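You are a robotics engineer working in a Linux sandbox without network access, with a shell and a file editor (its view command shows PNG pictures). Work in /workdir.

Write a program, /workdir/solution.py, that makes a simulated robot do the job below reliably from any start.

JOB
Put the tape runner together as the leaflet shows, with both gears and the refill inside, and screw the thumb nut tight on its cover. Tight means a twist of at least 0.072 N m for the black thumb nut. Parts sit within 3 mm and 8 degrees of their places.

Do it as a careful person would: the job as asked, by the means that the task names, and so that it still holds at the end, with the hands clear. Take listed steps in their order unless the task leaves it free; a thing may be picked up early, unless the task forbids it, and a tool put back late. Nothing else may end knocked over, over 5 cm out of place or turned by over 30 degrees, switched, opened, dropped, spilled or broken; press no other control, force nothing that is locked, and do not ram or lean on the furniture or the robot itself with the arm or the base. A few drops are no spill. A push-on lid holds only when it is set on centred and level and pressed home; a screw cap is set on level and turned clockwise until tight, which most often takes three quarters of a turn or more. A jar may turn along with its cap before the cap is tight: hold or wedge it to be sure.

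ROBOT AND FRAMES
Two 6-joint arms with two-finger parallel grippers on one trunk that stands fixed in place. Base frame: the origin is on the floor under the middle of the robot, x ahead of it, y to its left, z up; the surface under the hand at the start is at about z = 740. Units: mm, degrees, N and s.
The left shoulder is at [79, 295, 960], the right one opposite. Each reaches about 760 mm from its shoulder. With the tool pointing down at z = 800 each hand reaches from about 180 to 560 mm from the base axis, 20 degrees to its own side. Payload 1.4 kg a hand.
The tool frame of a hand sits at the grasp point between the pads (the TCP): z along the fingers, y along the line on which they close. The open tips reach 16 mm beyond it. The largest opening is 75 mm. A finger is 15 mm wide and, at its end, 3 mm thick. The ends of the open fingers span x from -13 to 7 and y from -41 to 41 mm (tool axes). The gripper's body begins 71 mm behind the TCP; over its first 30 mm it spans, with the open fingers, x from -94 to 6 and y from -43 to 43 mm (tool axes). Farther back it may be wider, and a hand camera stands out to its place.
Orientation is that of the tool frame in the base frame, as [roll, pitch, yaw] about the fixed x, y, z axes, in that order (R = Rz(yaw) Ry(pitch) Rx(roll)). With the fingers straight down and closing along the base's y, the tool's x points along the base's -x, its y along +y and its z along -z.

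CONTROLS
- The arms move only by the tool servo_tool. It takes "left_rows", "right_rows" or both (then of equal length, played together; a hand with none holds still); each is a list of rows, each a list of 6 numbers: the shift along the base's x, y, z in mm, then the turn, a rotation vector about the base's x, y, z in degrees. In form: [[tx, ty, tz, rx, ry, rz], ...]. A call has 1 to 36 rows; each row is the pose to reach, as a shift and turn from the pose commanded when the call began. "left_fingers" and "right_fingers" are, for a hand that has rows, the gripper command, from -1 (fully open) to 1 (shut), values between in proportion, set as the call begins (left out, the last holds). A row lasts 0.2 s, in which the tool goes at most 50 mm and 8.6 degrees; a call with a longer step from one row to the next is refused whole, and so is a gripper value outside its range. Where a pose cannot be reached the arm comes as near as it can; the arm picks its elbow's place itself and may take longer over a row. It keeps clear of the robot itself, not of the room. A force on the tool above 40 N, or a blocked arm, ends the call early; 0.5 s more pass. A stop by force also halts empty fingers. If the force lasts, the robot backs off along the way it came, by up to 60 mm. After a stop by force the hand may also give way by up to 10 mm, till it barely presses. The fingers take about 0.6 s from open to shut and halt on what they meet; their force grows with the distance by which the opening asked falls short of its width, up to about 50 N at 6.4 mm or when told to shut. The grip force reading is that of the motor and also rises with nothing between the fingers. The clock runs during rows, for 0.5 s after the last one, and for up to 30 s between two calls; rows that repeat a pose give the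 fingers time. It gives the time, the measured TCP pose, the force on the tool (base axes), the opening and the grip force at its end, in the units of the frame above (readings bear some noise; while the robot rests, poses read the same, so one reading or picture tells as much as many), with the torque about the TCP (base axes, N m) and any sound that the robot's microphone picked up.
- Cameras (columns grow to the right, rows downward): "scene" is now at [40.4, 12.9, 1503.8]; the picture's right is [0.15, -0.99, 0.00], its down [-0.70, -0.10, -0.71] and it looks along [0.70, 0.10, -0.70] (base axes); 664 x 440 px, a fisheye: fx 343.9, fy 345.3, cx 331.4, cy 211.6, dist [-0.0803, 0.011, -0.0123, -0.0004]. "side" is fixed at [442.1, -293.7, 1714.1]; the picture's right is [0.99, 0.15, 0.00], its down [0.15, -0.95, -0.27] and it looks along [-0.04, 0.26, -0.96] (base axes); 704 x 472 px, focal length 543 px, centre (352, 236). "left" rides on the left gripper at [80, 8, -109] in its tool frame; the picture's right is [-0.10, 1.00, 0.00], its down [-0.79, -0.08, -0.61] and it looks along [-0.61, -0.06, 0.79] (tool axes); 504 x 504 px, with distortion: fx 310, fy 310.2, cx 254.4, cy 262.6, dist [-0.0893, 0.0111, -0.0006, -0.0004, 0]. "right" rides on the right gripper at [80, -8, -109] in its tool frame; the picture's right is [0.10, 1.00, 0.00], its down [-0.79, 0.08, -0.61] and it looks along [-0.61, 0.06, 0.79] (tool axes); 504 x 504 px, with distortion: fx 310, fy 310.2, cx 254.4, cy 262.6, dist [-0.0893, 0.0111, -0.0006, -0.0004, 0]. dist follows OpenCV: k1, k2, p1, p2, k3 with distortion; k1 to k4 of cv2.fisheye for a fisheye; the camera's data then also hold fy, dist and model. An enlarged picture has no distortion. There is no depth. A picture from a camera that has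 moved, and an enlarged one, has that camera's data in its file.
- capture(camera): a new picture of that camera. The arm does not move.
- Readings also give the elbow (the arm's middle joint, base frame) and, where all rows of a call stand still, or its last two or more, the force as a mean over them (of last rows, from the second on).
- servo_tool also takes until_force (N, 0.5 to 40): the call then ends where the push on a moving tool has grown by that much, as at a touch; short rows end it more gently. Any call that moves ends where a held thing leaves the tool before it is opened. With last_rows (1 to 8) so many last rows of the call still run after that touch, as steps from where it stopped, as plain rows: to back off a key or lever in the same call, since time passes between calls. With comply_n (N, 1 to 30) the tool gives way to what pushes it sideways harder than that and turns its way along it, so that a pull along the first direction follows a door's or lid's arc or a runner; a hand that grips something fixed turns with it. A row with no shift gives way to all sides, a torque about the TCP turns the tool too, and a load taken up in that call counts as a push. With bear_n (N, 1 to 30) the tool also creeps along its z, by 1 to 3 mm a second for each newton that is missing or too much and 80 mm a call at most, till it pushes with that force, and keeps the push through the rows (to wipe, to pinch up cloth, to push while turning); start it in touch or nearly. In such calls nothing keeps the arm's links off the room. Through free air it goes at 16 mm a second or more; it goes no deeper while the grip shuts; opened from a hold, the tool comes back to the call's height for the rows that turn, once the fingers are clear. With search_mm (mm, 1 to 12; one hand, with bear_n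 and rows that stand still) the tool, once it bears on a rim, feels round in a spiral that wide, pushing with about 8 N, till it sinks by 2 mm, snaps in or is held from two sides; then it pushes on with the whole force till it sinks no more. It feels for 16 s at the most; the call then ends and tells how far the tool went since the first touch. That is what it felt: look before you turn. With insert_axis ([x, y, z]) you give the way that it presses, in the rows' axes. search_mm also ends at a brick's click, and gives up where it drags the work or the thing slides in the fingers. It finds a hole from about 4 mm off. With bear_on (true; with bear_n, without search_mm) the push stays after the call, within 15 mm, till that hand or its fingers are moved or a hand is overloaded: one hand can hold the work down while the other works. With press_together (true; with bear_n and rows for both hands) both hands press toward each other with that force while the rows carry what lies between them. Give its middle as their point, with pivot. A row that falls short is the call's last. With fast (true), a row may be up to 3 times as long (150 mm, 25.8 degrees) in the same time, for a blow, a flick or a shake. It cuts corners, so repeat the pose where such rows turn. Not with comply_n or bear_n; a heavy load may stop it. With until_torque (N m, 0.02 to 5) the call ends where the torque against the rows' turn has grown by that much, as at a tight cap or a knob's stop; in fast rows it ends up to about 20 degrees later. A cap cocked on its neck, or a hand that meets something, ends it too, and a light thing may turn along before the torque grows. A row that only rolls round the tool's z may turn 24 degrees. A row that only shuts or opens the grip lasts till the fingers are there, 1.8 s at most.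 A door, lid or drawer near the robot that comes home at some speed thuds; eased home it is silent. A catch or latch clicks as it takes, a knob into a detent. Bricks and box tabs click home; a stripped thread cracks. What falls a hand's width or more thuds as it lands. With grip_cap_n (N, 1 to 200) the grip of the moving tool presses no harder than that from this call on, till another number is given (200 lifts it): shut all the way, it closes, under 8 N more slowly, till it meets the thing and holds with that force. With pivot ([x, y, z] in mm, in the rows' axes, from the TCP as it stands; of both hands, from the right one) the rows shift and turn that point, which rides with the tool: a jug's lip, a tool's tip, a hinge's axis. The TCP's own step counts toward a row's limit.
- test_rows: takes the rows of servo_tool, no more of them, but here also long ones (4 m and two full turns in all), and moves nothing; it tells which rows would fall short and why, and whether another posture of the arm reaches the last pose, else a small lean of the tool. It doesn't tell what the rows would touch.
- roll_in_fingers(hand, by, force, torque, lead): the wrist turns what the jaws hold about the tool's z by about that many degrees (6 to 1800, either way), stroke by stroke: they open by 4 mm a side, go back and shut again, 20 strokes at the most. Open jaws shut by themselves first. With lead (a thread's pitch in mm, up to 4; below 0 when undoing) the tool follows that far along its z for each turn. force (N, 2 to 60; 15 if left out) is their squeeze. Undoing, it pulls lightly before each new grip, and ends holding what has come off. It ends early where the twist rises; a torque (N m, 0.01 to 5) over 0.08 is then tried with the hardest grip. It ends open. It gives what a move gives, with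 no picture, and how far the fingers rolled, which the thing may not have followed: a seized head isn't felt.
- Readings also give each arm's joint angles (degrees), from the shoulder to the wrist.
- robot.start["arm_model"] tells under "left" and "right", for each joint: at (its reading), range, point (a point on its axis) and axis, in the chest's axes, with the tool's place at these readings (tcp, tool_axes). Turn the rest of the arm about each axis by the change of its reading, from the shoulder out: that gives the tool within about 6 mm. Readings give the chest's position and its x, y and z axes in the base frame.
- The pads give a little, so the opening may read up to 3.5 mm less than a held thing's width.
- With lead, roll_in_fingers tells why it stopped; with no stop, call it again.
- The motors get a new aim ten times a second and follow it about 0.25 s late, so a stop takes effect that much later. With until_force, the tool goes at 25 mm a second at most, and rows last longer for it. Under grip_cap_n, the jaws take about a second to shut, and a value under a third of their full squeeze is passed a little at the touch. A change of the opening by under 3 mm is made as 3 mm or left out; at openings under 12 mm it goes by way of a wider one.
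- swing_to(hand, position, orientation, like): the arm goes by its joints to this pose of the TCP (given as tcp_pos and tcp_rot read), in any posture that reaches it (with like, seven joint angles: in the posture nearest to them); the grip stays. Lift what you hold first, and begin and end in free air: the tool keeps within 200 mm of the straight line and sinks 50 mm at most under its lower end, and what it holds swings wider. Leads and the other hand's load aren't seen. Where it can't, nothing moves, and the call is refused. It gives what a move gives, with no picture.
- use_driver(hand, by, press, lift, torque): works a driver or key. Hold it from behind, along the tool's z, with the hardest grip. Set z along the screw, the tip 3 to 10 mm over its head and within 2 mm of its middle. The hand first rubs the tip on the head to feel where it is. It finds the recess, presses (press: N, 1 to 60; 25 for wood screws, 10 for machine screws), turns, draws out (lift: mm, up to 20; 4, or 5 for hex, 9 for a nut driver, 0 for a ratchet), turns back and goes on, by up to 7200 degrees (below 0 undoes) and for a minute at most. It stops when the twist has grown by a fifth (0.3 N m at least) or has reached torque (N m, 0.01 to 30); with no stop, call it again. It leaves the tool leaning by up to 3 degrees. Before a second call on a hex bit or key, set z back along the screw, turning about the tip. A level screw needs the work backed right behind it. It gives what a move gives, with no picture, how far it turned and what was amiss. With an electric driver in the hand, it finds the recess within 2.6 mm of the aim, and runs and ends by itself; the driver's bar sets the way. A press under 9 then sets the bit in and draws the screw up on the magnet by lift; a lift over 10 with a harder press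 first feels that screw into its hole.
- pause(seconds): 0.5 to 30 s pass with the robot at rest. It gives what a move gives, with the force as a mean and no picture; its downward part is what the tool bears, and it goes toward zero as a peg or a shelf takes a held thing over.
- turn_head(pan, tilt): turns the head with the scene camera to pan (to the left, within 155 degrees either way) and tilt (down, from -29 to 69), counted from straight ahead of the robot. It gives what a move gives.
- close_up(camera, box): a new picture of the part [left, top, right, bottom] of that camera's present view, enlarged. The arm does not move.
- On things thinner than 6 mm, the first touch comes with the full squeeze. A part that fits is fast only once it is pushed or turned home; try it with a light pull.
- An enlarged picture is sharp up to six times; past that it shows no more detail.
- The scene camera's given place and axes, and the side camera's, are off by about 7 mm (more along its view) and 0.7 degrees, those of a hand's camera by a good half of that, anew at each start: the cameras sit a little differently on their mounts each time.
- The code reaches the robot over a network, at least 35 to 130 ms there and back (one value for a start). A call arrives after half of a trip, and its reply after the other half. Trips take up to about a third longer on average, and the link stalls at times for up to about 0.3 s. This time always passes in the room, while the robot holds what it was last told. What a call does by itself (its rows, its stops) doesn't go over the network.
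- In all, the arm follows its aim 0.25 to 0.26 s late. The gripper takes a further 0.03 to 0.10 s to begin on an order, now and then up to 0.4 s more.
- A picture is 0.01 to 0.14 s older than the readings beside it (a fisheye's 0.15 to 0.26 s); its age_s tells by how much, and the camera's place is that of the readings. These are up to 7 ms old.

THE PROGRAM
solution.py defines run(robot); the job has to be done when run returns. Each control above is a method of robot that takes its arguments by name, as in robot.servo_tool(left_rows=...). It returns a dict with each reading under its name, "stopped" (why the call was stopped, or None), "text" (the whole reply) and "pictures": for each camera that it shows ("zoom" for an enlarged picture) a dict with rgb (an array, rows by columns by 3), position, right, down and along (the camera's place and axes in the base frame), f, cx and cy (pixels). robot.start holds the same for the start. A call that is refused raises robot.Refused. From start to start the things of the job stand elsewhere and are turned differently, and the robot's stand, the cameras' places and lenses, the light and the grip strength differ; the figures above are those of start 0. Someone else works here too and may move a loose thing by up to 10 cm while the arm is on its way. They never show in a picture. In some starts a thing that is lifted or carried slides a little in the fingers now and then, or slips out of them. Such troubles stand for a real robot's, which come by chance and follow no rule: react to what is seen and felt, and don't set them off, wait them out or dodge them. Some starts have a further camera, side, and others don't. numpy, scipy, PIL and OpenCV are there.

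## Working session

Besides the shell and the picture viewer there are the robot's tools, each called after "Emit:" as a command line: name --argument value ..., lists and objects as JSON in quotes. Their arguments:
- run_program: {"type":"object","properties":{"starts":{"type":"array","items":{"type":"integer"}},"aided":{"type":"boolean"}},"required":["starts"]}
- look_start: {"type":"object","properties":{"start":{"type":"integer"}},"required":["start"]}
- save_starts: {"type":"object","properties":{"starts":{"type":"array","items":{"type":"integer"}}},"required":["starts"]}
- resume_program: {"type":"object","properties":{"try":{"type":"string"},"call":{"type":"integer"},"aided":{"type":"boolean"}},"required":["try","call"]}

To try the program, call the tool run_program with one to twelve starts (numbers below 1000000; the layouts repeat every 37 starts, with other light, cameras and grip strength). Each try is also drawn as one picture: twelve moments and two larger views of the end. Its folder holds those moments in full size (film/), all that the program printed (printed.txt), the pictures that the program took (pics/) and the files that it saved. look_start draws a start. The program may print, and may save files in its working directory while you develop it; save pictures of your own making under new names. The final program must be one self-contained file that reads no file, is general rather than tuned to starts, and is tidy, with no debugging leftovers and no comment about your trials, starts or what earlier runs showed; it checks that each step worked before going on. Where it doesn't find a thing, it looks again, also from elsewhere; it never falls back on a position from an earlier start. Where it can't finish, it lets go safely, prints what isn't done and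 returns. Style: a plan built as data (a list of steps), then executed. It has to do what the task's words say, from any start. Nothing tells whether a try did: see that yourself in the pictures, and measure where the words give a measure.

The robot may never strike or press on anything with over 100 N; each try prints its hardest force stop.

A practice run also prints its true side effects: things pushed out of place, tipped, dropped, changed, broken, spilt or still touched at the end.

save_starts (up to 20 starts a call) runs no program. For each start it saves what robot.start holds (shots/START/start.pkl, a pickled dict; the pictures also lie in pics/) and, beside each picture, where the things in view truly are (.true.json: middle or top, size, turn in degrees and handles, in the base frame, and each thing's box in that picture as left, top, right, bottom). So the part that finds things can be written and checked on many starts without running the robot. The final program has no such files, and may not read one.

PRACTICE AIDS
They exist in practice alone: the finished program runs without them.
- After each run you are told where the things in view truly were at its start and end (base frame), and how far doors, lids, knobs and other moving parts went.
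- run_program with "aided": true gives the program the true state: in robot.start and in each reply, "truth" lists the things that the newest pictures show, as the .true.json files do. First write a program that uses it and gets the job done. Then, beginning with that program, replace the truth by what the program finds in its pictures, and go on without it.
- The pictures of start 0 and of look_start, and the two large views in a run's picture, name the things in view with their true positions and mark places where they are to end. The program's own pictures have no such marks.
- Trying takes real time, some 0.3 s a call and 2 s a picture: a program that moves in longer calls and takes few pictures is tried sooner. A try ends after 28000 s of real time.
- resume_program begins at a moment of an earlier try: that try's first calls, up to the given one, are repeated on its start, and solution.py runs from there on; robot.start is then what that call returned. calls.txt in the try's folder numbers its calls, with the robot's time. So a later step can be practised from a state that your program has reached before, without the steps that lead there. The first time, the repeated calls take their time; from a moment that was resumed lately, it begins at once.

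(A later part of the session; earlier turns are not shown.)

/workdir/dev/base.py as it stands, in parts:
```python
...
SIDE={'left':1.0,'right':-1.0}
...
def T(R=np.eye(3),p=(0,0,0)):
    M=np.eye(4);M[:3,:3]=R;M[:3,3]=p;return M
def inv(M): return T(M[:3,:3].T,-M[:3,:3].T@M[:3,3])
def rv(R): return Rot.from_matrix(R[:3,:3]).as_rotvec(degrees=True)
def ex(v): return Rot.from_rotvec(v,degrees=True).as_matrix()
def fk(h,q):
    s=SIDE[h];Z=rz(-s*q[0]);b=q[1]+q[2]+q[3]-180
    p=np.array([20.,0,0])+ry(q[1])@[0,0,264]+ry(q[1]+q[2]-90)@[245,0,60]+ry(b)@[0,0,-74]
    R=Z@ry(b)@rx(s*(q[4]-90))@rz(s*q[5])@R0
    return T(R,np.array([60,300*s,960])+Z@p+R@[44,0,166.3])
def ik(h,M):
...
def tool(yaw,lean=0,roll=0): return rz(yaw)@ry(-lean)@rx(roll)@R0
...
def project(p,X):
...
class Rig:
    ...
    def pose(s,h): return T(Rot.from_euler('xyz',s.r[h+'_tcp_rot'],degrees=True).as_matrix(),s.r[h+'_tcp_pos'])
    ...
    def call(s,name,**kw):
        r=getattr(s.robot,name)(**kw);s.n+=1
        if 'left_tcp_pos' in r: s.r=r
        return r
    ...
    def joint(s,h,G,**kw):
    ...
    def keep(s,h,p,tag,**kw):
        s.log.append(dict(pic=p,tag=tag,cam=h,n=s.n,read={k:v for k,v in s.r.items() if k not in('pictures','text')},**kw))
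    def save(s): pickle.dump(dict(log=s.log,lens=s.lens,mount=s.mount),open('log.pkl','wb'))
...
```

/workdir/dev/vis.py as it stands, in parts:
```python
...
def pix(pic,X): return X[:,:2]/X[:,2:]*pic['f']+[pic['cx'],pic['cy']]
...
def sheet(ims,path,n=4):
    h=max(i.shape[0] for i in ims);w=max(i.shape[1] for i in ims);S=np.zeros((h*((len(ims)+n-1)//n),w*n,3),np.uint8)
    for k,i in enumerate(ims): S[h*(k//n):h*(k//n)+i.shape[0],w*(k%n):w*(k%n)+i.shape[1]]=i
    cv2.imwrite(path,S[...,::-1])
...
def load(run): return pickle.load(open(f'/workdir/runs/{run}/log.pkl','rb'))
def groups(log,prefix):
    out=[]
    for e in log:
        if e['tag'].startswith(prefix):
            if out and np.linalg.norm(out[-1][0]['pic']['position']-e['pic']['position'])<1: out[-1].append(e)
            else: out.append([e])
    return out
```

View /workdir/v/f.png

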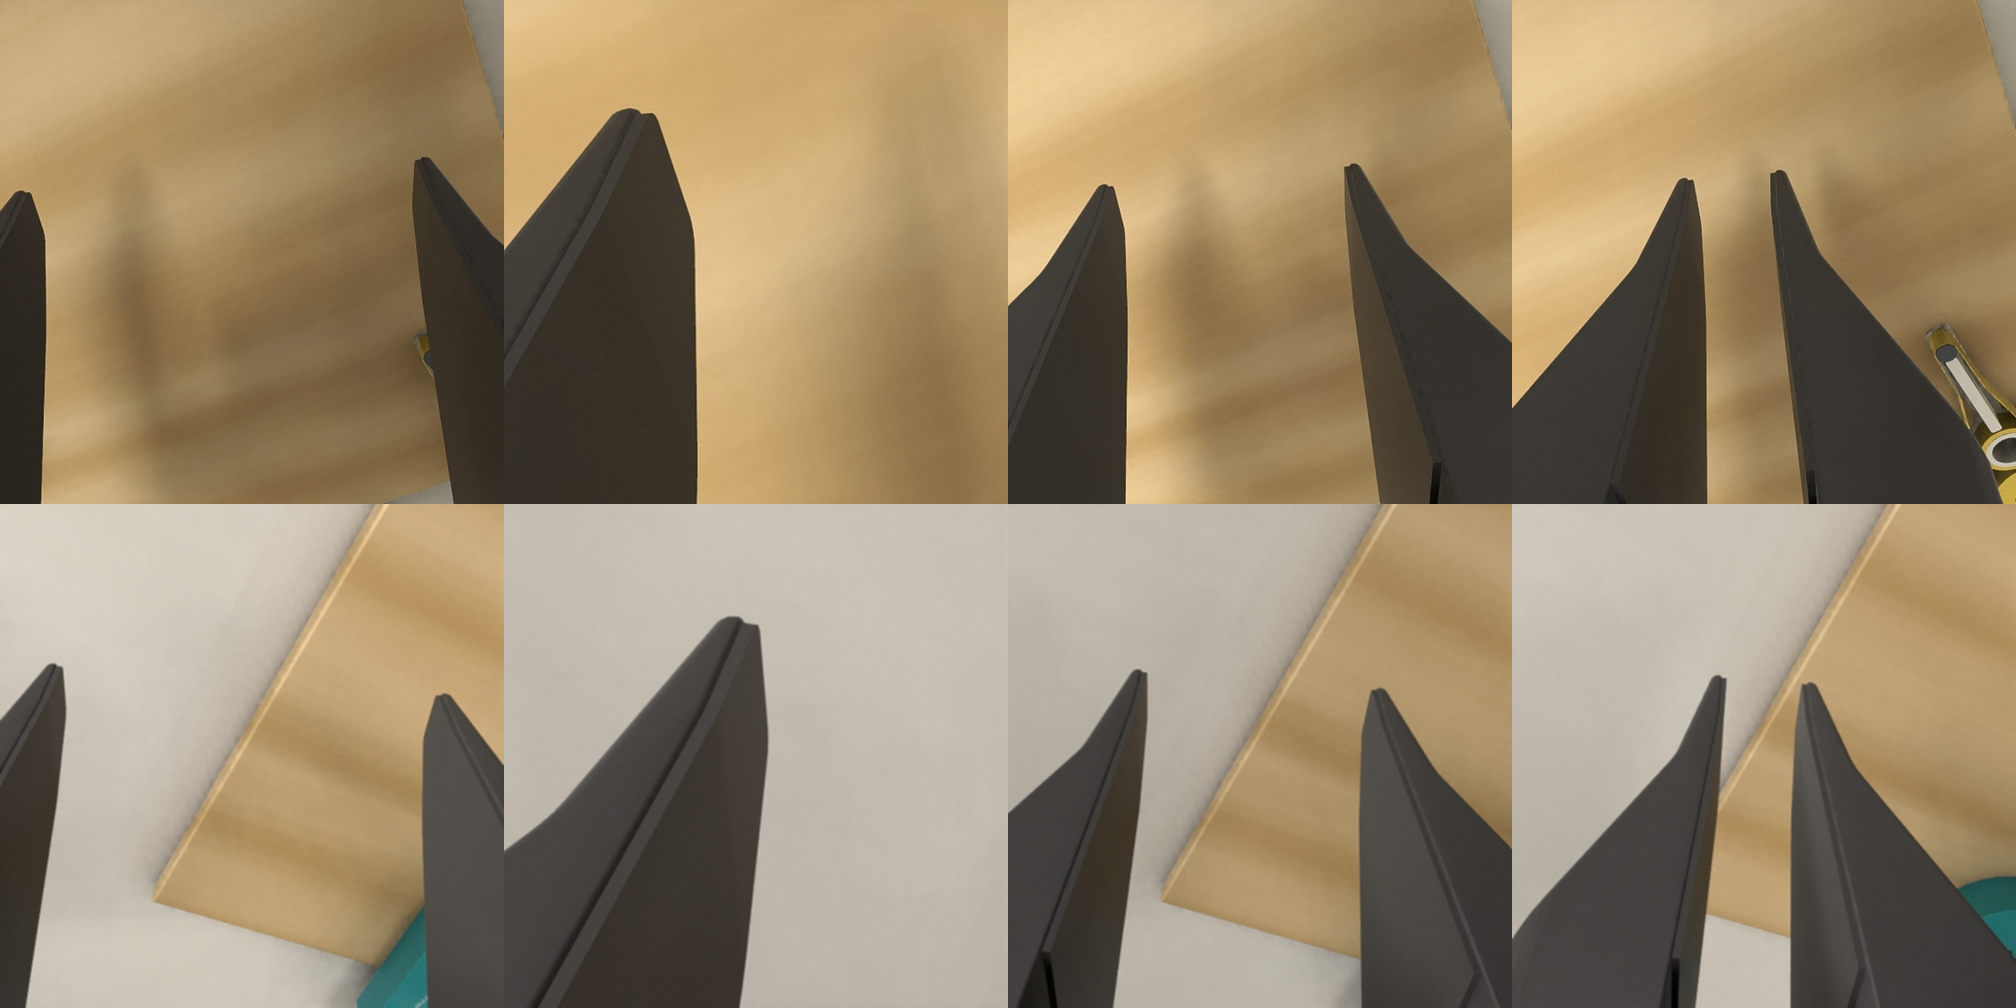

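```bash
cd /workdir/dev; cat > a7e.py <<'E'
from vis import *
from scipy.optimize import least_squares
MT={('007_start35','left'):[4.96,-0.14,7.19,0.18,0.4,0.09],('007_start35','right'):[0.05,-4.21,4.74,-0.13,0.06,0.01],('007_start8','left'):[-5.99,0.12,-9.78,-0.21,-0.04,0.15],('007_start8','right'):[-0.92,1.14,4.18,0.13,0.24,0.2]}
for (run,h),mt in MT.items():
    D=load(run);K=D['mount'][h]@T(ex(mt[3:]),mt[:3])
    L=[e for e in D['log'] if e['cam']==h and e['tag']=='tip'];obs=[]
    for e,s in zip(L,(-1,1,-1,1)):
        p=e['pic'];g=cv2.GaussianBlur(p['rgb'].astype(np.float32).mean(2),(0,0),1)
        m=(g<105).astype(np.uint8);n,lab=cv2.connectedComponents(m)
        w=e['read'][h+'_width'];u=pix(p,(inv(K)@[0,s*(w/2+.5),0,1])[None,:3])[0];u=np.clip(u,5,498).astype(int)
        d=cv2.distanceTransform(1-m,cv2.DIST_L2,3)
        ys,xs=np.nonzero(m);j=np.argmin((xs-u[0])**2+(ys-u[1])**2);ys,xs=np.nonzero(lab==lab[ys[j],xs[j]])
        top=ys<=ys.min()+3;obs.append((p,w,s,np.array([xs[top].mean(),ys.min()-.5])))
    def res(x): return np.concatenate([pix(p,(inv(K)@[x[0],x[1]+s*(w/2+x[3]),x[2],1])[None,:3])[0]-u for p,w,s,u in obs])
    r=least_squares(res,[5,0,16,2.]);print(run,h,r.x,r.fun,[o[1] for o in obs],D['mount'][h][:3,3],K[:3,3])
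E
python a7e.py
```

```text
007_start35 left [ 8.29  0.31 15.78  1.79] [-0.03  1.   -0.19 -0.88  0.13  0.24  0.08 -0.37] [75.0, 75.0, 15.0, 15.0] [  80.59    7.87 -109.6 ] [  75.84   12.39 -103.82]
007_start35 right [ 6.14  1.02 14.95  1.79] [ 0.22 -0.6   0.12  0.74 -0.17 -0.02 -0.17 -0.11] [75.0, 75.0, 15.0, 15.0] [  79.07   -7.15 -109.64] [  79.5    -7.14 -103.31]
007_start8 left [ 7.94 -0.03 15.3   1.79] [-0.11 -1.19  0.1   1.27 -0.07 -0.82  0.07  0.74] [75.0, 75.0, 15.0, 15.0] [  80.27    7.95 -109.56] [  86.71    2.56 -117.38]
007_start8 right [ 5.65 -1.02 17.7   1.95] [ 3.28 -2.47  3.15  0.24 -3.09  0.08 -3.28  2.13] [75.0, 75.0, 15.0, 15.0] [  79.06   -8.11 -109.6 ] [  75.52   -8.69 -106.99]
```

```bash
cd /workdir/dev; cat > a7f.py <<'E'
from vis import *
MT={('007_start35','left'):([4.96,-0.14,7.19,0.18,0.4,0.09],[8.29,.31,15.78]),('007_start35','right'):([0.05,-4.21,4.74,-0.13,0.06,0.01],[6.14,1.02,14.95]),('007_start8','left'):([-5.99,0.12,-9.78,-0.21,-0.04,0.15],[7.94,-.03,15.3])}
ims=[]
for (run,h),(mt,a) in MT.items():
    D=load(run);K=D['mount'][h]@T(ex(mt[3:]),mt[:3]);K[:3,3]+=np.array([7,0,16])-a
    e=[e for e in D['log'] if e['cam']==h and e['tag']=='fingers'][1];p=e['pic'];w=e['read'][h+'_width']
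    L=[e for e in D['log'] if e['cam']==h and e['tag']=='tip']
    for p,w,s in ((L[0]['pic'],75,-1),(L[1]['pic'],75,1)):
        X,Z=np.meshgrid(np.arange(-20,15,.1),np.arange(20,-30,-.1));P=np.c_[X.ravel(),X.ravel()*0+s*w/2,Z.ravel()]
        Ki=inv(K);u=pix(p,P@Ki[:3,:3].T+Ki[:3,3]).astype(np.float32).reshape(X.shape+(2,))
        im=cv2.remap(p['rgb'],u[...,0],u[...,1],cv2.INTER_LINEAR);im=(255*(im/255.)**.6).astype(np.uint8)
        for x in range(-20,15,5): im[:,int((x+20)*10)]=(255,0,0) if x==0 else (0,0,255)
        for z in range(20,-30,-5): im[int((20-z)*10)]=(255,0,0) if z==0 else (0,0,255)
        ims.append(im)
sheet(ims,'/workdir/v/f.png',6)
E
python a7f.py
```

```text
(no output)
```

View /workdir/v/f.png

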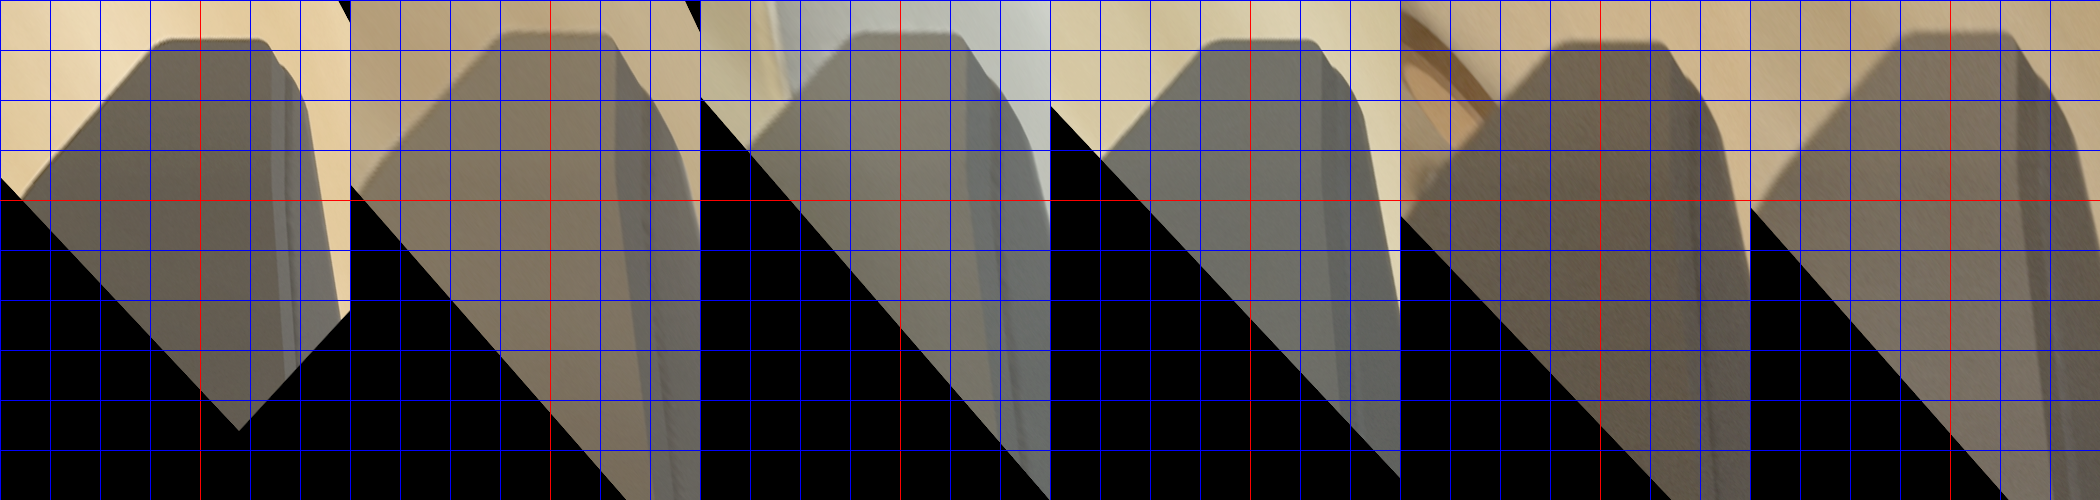

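```bash
cd /workdir; cat > solution.py <<'E'
import sys; sys.path.insert(0,'/workdir/dev')
from base import *
def run(robot):
    g=Rig(robot);h='left';out=[]
    C=[g.pose(h)]
    def cmd(Ps,tag,**kw):
        M=C[0];rows=[list(map(float,np.r_[P[:3,3]-M[:3,3],rv(P[:3,:3]@M[:3,:3].T)])) for P in Ps]
        r=g.call('servo_tool',**{h+'_rows':rows},**kw);C[0]=Ps[-1]
        out.append((tag,C[0],g.pose(h),r[h+'_ft_force'],r['time_s'],r['stopped']))
    def line(G,tag,step=20,hold=0,**kw):
        M=C[0];d=G[:3,3]-M[:3,3];w=rv(G[:3,:3]@M[:3,:3].T);n=int(max(1,np.ceil(np.linalg.norm(d)/step),np.ceil(np.linalg.norm(w)/6)))
        cmd([T(ex(w*k/n)@M[:3,:3],M[:3,3]+d*k/n) for k in range(1,n+1)]+[G]*hold,tag,**kw)
    G=T(tool(-30,10),[430,100,850]);line(G,'go',hold=3);print(g.r['text'][:900])
    q0=ik(h,G)
    for j in range(6):
        for a in (.15,.3,.45,.6,.9,1.2,1.05,.9,.6,.3,0,-.3,-.6,-.9,0):
            q=q0.copy();q[j]+=a*(1 if j<3 else 2);cmd([fk(h,q)],f'j{j}')
    for n in (1,4,12):
        for rep in range(5):
            line(T(p=(0,0,25))@G,'up',hold=1);line(G,f'down{n}',step=25.01/n)
    for k in range(16): line(T(p=(0,0,-2*k))@G,'steps')
    for k in range(6): line(C[0],'zero')
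    pickle.dump(out,open('out.pkl','wb'))
E
```

```text
(no output)
```

Emit:
run_program --starts '[8]' --aided true

```text
start 8: the program ran to its end; ended at 144 s after 143 calls; force stops 0; side effects: none; picture: runs/008_start8/film.png
truly, at the start (base frame, mm): large red gear middle [260.0, -14.0, 756.0], turned 30.0 degrees; small blue gear middle [229.0, -134.0, 756.0], turned -73.0 degrees; tape refill middle [437.0, 314.0, 754.0], turned -15.0 degrees; teal runner cover middle [459.0, -43.0, 758.0], turned -4.0 degrees; black thumb nut middle [306.0, 131.0, 754.0], turned 25.0 degrees; grey runner shell middle [380.0, 76.0, 762.0], turned -90.0 degrees; runner parts board middle [345.0, 80.0, 747.0], turned -90.0 degrees; tape runner leaflet middle [656.0, 148.0, 873.0], turned -90.0 degrees
truly, at the end (base frame, mm): large red gear middle [260.0, -14.0, 756.0], turned 30.0 degrees; small blue gear middle [229.0, -134.0, 756.0], turned -73.0 degrees; tape refill middle [437.0, 314.0, 754.0], turned -15.0 degrees; teal runner cover middle [459.0, -43.0, 758.0], turned -4.0 degrees; black thumb nut middle [306.0, 131.0, 754.0], turned 25.0 degrees; grey runner shell middle [380.0, 76.0, 762.0], turned -90.0 degrees; runner parts board middle [345.0, 80.0, 747.0], turned -90.0 degrees; tape runner leaflet middle [656.0, 148.0, 873.0], turned -90.0 degrees
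time_s: 3.0
left_tcp_pos: [427.5, 100.9, 851.7]
left_tcp_rot: [-179.8, 10.0, 150.5]
left_ft_force: [-2.2, 1.2, 0.4]
left_mean force: [-4.38, 3.34, -0.12]
left_moment: [-0.01, -0.04, 0.02]
left_width: 75.0
left_gripper_force: 0.1
left_joint angles: [28.4, 37.0, 0.0, 84.0, 49.0, 89.6, -1.1]
left_elbow: [216.8, 214.8, 1171.0]
right_tcp_pos: [270.4, -43.4, 981.9]
right_tcp_rot: [-179.9, 0.3, -179.8]
right_ft_force: [0.3, -0.5, 0.0]
right_mean force: [-0.01, -0.1, 0.0]
right_moment: [-0.03, 0.0, 0.0]
right_width: 75.0
right_gripper_force: 0.0
right_joint angles: [45.4, 19.7, 0.0, 80.9, 79.2, 90.3, 45.2]
right_elbow: [137.3, -221.9, 1208.8]
left joints allow a turn about the tool's z of: [120.0, -120.0]
chest position: [-0.1, 0.1, 960.0]
chest axes: [[1.0, 0.0, 0.0], [0.0, 1.0, 0.0], [0.0, 0.0, 1.0]]
head pan, tilt: [-2.8, 62.5]
```

```bash
cd /workdir/dev; cat > a8.py <<'E'
from base import *
o=pickle.load(open('/workdir/runs/008_start8/out.pkl','rb'));h='left';q0=ik(h,o[0][1])
for j in range(6):
    L=[e for e in o if e[0]==f'j{j}']
    print(j,'cmd',np.array([ik(h,e[1])[j]-q0[j] for e in L]));print('  got',np.array([ik(h,e[2])[j]-q0[j] for e in L]))
for e in o:
    if e[0][0] in 'dsz': print(e[0],(e[2]-e[1])[:3,3],ik(h,e[2])-ik(h,e[1]),e[3])
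E
python a8.py
```

```text
0 cmd [ 0.15  0.3   0.45  0.6   0.9   1.2   1.05  0.9   0.6   0.3   0.   -0.3  -0.6  -0.9   0.  ]
  got [-0.01  0.2   0.47  0.55  0.63  1.02  0.97  0.82  0.77  0.5   0.1  -0.22 -0.32 -0.68 -0.22]
1 cmd [ 0.15  0.3   0.45  0.6   0.9   1.2   1.05  0.9   0.6   0.3  -0.   -0.3  -0.6  -0.9  -0.  ]
  got [-0.13  0.1   0.23  0.15  0.45  0.94  0.95  0.91  0.86  0.75  0.2   0.17  0.17 -0.23 -0.05]
2 cmd [ 0.15  0.3   0.45  0.6   0.9   1.2   1.05  0.9   0.6   0.3   0.   -0.3  -0.6  -0.9   0.  ]
  got [-0.14  0.15  0.2   0.38  0.42  0.88  0.83  0.83  0.43 -0.26 -0.03 -0.38 -0.99 -1.   -0.34]
3 cmd [ 0.3  0.6  0.9  1.2  1.8  2.4  2.1  1.8  1.2  0.6 -0.  -0.6 -1.2 -1.8 -0. ]
  got [ 0.44  0.38  1.06  1.15  1.46  2.2   2.31  1.92  1.69  1.17  0.1  -0.31 -0.9  -1.24 -0.43]
4 cmd [ 0.3  0.6  0.9  1.2  1.8  2.4  2.1  1.8  1.2  0.6  0.  -0.6 -1.2 -1.8  0. ]
  got [ 0.21  0.41  0.92  0.79  1.6   2.21  2.1   2.11  1.49  1.11  0.43 -0.53 -0.92 -1.31 -0.1 ]
5 cmd [ 0.3  0.6  0.9  1.2  1.8  2.4  2.1  1.8  1.2  0.6 -0.  -0.6 -1.2 -1.8 -0. ]
  got [ 0.21  0.32  0.5   0.81  1.75  1.99  1.92  1.91  1.49  0.75  0.11 -0.12 -0.76 -1.7  -0.12]
down1 [ 2.  -0.2  3.1] [-0.07 -0.18 -0.44  0.22  0.06 -0.16] [3.5, -2.5, 1.4]
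down1 [ 1.1 -1.6  5.6] [ 0.16 -0.37 -0.71  0.68  0.06 -0.14] [-0.5, 1.5, 2.3]
down1 [ 2.4 -1.3  4.9] [ 0.04 -0.2  -0.83  0.53  0.04 -0.25] [-0.2, 1.4, -1.0]
down1 [ 1.2 -0.1  3.8] [-0.02 -0.49 -0.09  0.08  0.05 -0.22] [1.1, -1.1, 1.0]
down1 [ 0.4 -1.   5. ] [ 0.13 -0.53 -0.3   0.43  0.06 -0.16] [-3.6, 2.8, 0.9]
down4 [ 1.1 -0.6  3.1] [ 0.04 -0.12 -0.53  0.45  0.07 -0.15] [0.1, 0.5, 0.1]
down4 [0.3 0.  4. ] [ 0.02 -0.5  -0.12  0.32  0.06 -0.17] [3.1, -1.1, 0.8]
down4 [ 1.2 -1.   3. ] [ 0.08 -0.05 -0.62  0.47  0.07 -0.11] [1.0, -0.6, 0.0]
down4 [ 1.  -0.6  3.1] [ 0.05 -0.24 -0.34  0.28  0.06 -0.15] [0.1, -0.1, 0.7]
down4 [ 0.4 -0.3  4.3] [ 0.05 -0.47 -0.25  0.41  0.07 -0.15] [0.1, 0.2, 0.8]
down12 [ 0.8 -1.6  3.2] [ 0.18 -0.18 -0.47  0.34  0.07 -0.12] [0.7, -0.8, 1.7]
down12 [ 0.8 -0.2  3. ] [ 0.01 -0.12 -0.51  0.53  0.08 -0.08] [0.6, -0.3, -0.2]
down12 [ 1.  -0.4  5.4] [ 0.02 -0.31 -0.76  0.87  0.08 -0.08] [-0.7, 0.5, 1.3]
down12 [ 0.9 -0.1  2.5] [-0.01 -0.18 -0.3   0.28  0.08 -0.1 ] [0.6, -0.1, -0.2]
down12 [ 1.6 -1.4  2.6] [ 0.1  -0.   -0.61  0.31  0.07 -0.09] [-0.4, 0.4, 1.1]
steps [ 1.5 -1.4  2.7] [ 0.11 -0.03 -0.59  0.32  0.08 -0.09] [1.0, -0.4, 0.6]
steps [ 0.8 -0.7  2.2] [ 0.07 -0.11 -0.33  0.25  0.09 -0.03] [1.5, -0.6, 0.9]
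steps [1.3 0.  3.7] [-0.08 -0.2  -0.56  0.55 -0.02 -0.08] [0.4, -1.2, 1.2]
steps [ 1.3 -1.1  3.1] [ 0.08 -0.05 -0.66  0.51  0.09 -0.01] [-0.1, -0.2, 0.9]
steps [1.3 0.2 2.1] [-0.11 -0.02 -0.47  0.39 -0.02 -0.1 ] [-5.4, 2.5, 0.6]
steps [ 1.9 -0.4  3.5] [-0.03 -0.14 -0.61  0.45  0.07 -0.13] [0.0, -0.3, 1.1]
steps [ 1.5 -0.3  3.1] [-0.02 -0.2  -0.41  0.31  0.07 -0.12] [-0.1, 0.1, 1.2]
steps [ 1.3 -0.9  2.6] [ 0.06 -0.05 -0.55  0.39  0.09 -0.04] [0.0, 0.0, 0.4]
steps [1.1 0.2 3. ] [-0.09 -0.14 -0.49  0.53 -0.02 -0.09] [0.8, -0.3, 1.5]
steps [0.2 0.  3.2] [ 0.03 -0.31 -0.25  0.46  0.08 -0.07] [0.4, -0.2, 0.6]
steps [ 0.9 -0.5  3.2] [ 0.04 -0.32 -0.24  0.25  0.08 -0.06] [0.6, -0.1, 1.0]
steps [1.1 0.1 3.2] [-0.05 -0.34 -0.2   0.24  0.08 -0.04] [-0.7, -1.2, 1.6]
steps [0.7 0.1 2.8] [-0.02 -0.3  -0.18  0.27  0.07 -0.11] [0.4, 0.2, 0.2]
steps [-0.4 -0.3  2.6] [ 0.1  -0.36 -0.02  0.28  0.1   0.  ] [-7.0, 4.2, 0.2]
steps [0.8 0.5 3.1] [-0.11 -0.26 -0.32  0.48 -0.02 -0.11] [-6.3, 2.4, 0.7]
steps [-0.1 -0.2  2.1] [ 0.07 -0.27 -0.04  0.22  0.09 -0.03] [-4.5, 2.8, 0.4]
zero [0.1 0.1 2.3] [ 0.02 -0.28 -0.07  0.26  0.08 -0.08] [-1.1, -0.5, 0.9]
zero [0.1 0.1 2.3] [ 0.02 -0.28 -0.07  0.26  0.08 -0.08] [-0.1, -0.2, 0.3]
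zero [0.1 0.1 2.3] [ 0.02 -0.28 -0.07  0.26  0.08 -0.08] [0.2, 0.0, 1.1]
zero [0.1 0.1 2.3] [ 0.02 -0.28 -0.07  0.26  0.08 -0.08] [-1.1, -0.2, 0.2]
zero [0.1 0.1 2.3] [ 0.02 -0.28 -0.07  0.26  0.08 -0.08] [-0.9, -0.3, 0.3]
zero [0.1 0.1 2.3] [ 0.02 -0.28 -0.07  0.26  0.08 -0.08] [0.3, 0.6, 0.4]
```

```bash
cd /workdir/dev; cat > a9.py <<'E'
from vis import *
ims=[]
for run,name in (('005_start8','red'),('006_start16','blue'),('005_start8','nut'),('005_start8','cover'),('006_start16','refill'),('005_start8','shell')):
    G=groups(load(run)['log'],name);print(name,len(G),[len(g) for g in G])
    for g in (G[0],G[-1]): ims.append(g[0]['pic']['rgb'][:504,:504])
sheet(ims,'/workdir/v/f.png',4)
E
python a9.py
```

```text
red 4 [1, 1, 1, 1]
blue 4 [1, 1, 1, 1]
nut 5 [1, 1, 1, 1, 1]
cover 3 [1, 1, 1]
refill 4 [2, 2, 2, 2]
shell 4 [1, 1, 1, 1]
```

View /workdir/v/f.png

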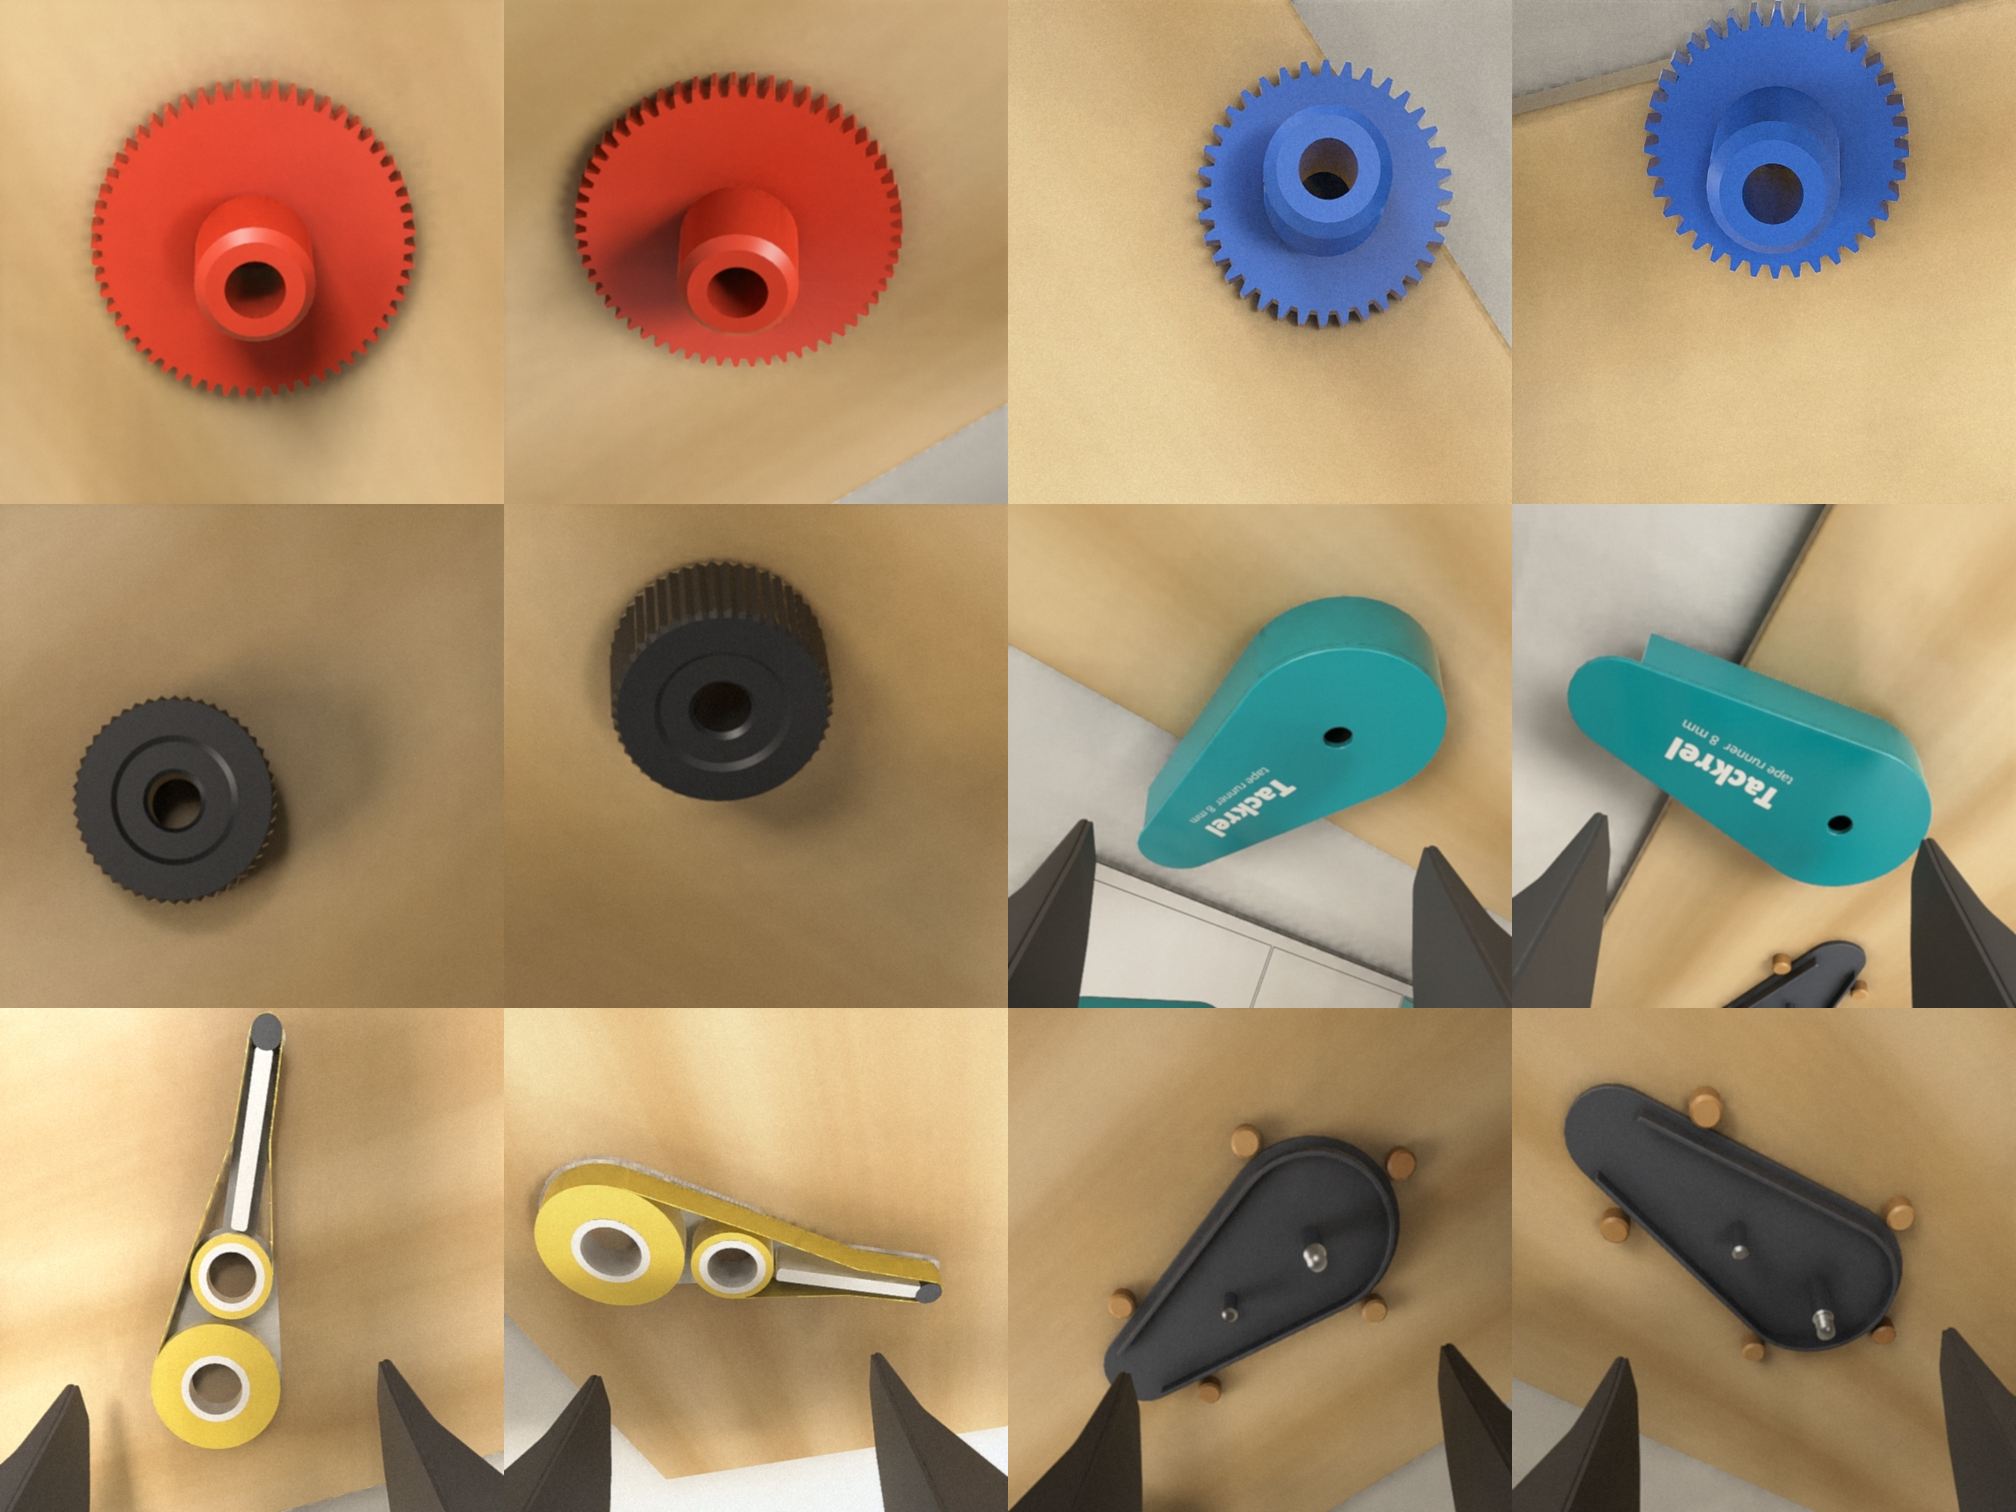

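```bash
cd /workdir; cat > solution.py <<'E'
import sys; sys.path.insert(0,'/workdir/dev')
from base import *
def run(robot):
    g=Rig(robot)
    try:
        for h in SIDE: g.joint(h,T(tool(40*SIDE[h]),[240,470*SIDE[h],900]),hold=1)
        g.call('turn_head',pan=0,tilt=58)
        r=g.call('capture',camera='scene');p=r['pictures']['scene'];g.keep('scene',p,'scene',truth=r['truth'])
        for y in (-200,220):
            u=project(p,[[x,y+s*250,750] for x in (150,740) for s in (-1,0,1)]);c=(u.min(0)+u.max(0))/2;w=(u.max(0)-u.min(0)).max()/2
            box=[int(v) for v in (c[0]-w,c[1]-w,c[0]+w,c[1]+w)]
            r=g.call('close_up',camera='scene',box=box);g.keep('scene',r['pictures']['zoom'],'half',box=box)
        M=g.pose('right');out=[]
        for P in (T(tool(45),[223,-134,770]),T(tool(-90),[223,-134,770]),T(tool(20),[700,-134,770])):
            r=robot.test_rows(right_rows=[list(map(float,np.r_[P[:3,3]-M[:3,3],rv(P[:3,:3]@M[:3,:3].T)]))]);out.append({k:v for k,v in r.items() if k!='pictures'})
        pickle.dump(out,open('tr.pkl','wb'))
    finally: g.save()
E
```

```text
(no output)
```

Emit:
run_program --starts '[37,38,39]' --aided true

```text
start 37: the program ran to its end; ended at 7 s after 9 calls; force stops 0; side effects: none; picture: runs/009_start37/film.png
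truly, at the start (base frame, mm): large red gear middle [368.0, 25.0, 756.0], turned -95.0 degrees; small blue gear middle [534.0, -192.0, 756.0], turned 167.0 degrees; tape refill middle [367.0, 210.0, 754.0], turned -31.0 degrees; teal runner cover middle [621.0, 55.0, 757.0], turned -71.0 degrees; black thumb nut middle [300.0, 65.0, 754.0], turned -96.0 degrees; grey runner shell middle [462.0, 75.0, 762.0], turned -45.0 degrees; runner parts board middle [435.0, 53.0, 747.0], turned -45.0 degrees; tape runner leaflet middle [609.0, 308.0, 873.0], turned -48.0 degrees
truly, at the end (base frame, mm): large red gear middle [368.0, 25.0, 756.0], turned -95.0 degrees; small blue gear middle [534.0, -192.0, 756.0], turned 167.0 degrees; tape refill middle [367.0, 210.0, 754.0], turned -31.0 degrees; teal runner cover middle [621.0, 55.0, 757.0], turned -71.0 degrees; black thumb nut middle [300.0, 65.0, 754.0], turned -96.0 degrees; tape runner leaflet middle [609.0, 308.0, 873.0], turned -48.0 degrees

start 38: the program ran to its end; ended at 7 s after 9 calls; force stops 0; side effects: none; picture: runs/009_start38/film.png
truly, at the start (base frame, mm): large red gear middle [359.0, 141.0, 756.0], turned 165.0 degrees; small blue gear middle [397.0, -253.0, 747.0], turned -143.0 degrees; tape refill middle [549.0, 152.0, 745.0], turned -96.0 degrees; teal runner cover middle [510.0, -111.0, 758.0], turned -55.0 degrees; black thumb nut middle [313.0, 59.0, 754.0], turned -23.0 degrees; runner parts board middle [395.0, 80.0, 747.0], turned -90.0 degrees; grey runner shell middle [430.0, 76.0, 762.0], turned -90.0 degrees; red foam heart middle [537.0, -489.0, 754.0], turned -90.0 degrees; foam sticker f middle [540.0, -423.0, 754.0], turned -90.0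 degrees; foam sticker o middle [540.0, -555.0, 754.0], turned -90.0 degrees; foam sticker c middle [618.0, -489.0, 754.0], turned -90.0 degrees; foam sticker p middle [618.0, -423.0, 754.0], turned -90.0 degrees; foam sticker n middle [618.0, -555.0, 754.0], turned -90.0 degrees; tape runner leaflet middle [708.0, 76.0, 873.0], turned -96.0 degrees
truly, at the end (base frame, mm): large red gear middle [359.0, 141.0, 756.0], turned 165.0 degrees; small blue gear middle [397.0, -253.0, 747.0], turned -143.0 degrees; tape refill middle [549.0, 152.0, 745.0], turned -96.0 degrees; teal runner cover middle [510.0, -111.0, 758.0], turned -55.0 degrees; black thumb nut middle [313.0, 59.0, 754.0], turned -23.0 degrees; red foam heart middle [537.0, -489.0, 754.0], turned -90.0 degrees; foam sticker f middle [540.0, -423.0, 754.0], turned -90.0 degrees; foam sticker o middle [540.0, -555.0, 754.0], turned -90.0 degrees; foam sticker c middle [618.0, -489.0, 754.0], turned -90.0 degrees; foam sticker p middle [618.0, -423.0, 754.0], turned -90.0 degrees; foam sticker n middle [618.0, -555.0, 754.0], turned -90.0 degrees; runner parts board middle [395.0, 80.0, 747.0], turned -90.0 degrees

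start 39: the program ran to its end; ended at 8 s after 9 calls; force stops 0; side effects: none; picture: runs/009_start39/film.png
truly, at the start (base frame, mm): large red gear middle [361.0, -93.0, 756.0], turned -50.0 degrees; small blue gear middle [241.0, -42.0, 747.0], turned -9.0 degrees; tape refill middle [494.0, 204.0, 754.0], turned 169.0 degrees; teal runner cover middle [517.0, -174.0, 758.0], turned -59.0 degrees; black thumb nut middle [309.0, 18.0, 754.0], turned -23.0 degrees; runner parts board middle [395.0, -20.0, 747.0], turned -90.0 degrees; grey runner shell middle [430.0, -24.0, 762.0], turned -90.0 degrees; tape runner leaflet middle [734.0, -8.0, 873.0], turned -104.0 degrees
truly, at the end (base frame, mm): large red gear middle [361.0, -93.0, 756.0], turned -50.0 degrees; small blue gear middle [241.0, -42.0, 747.0], turned -9.0 degrees; tape refill middle [494.0, 204.0, 754.0], turned 169.0 degrees; teal runner cover middle [517.0, -174.0, 758.0], turned -59.0 degrees; black thumb nut middle [309.0, 18.0, 754.0], turned -23.0 degrees; foam sticker f middle [540.0, -523.0, 754.0], turned -90.0 degrees; red foam heart middle [537.0, -589.0, 754.0], turned -90.0 degrees; foam sticker o middle [540.0, -655.0, 754.0], turned -90.0 degrees; foam sticker p middle [618.0, -523.0, 754.0], turned -90.0 degrees; foam sticker c middle [618.0, -589.0, 754.0], turned -90.0 degrees; foam sticker n middle [618.0, -655.0, 754.0], turned -90.0 degrees
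```

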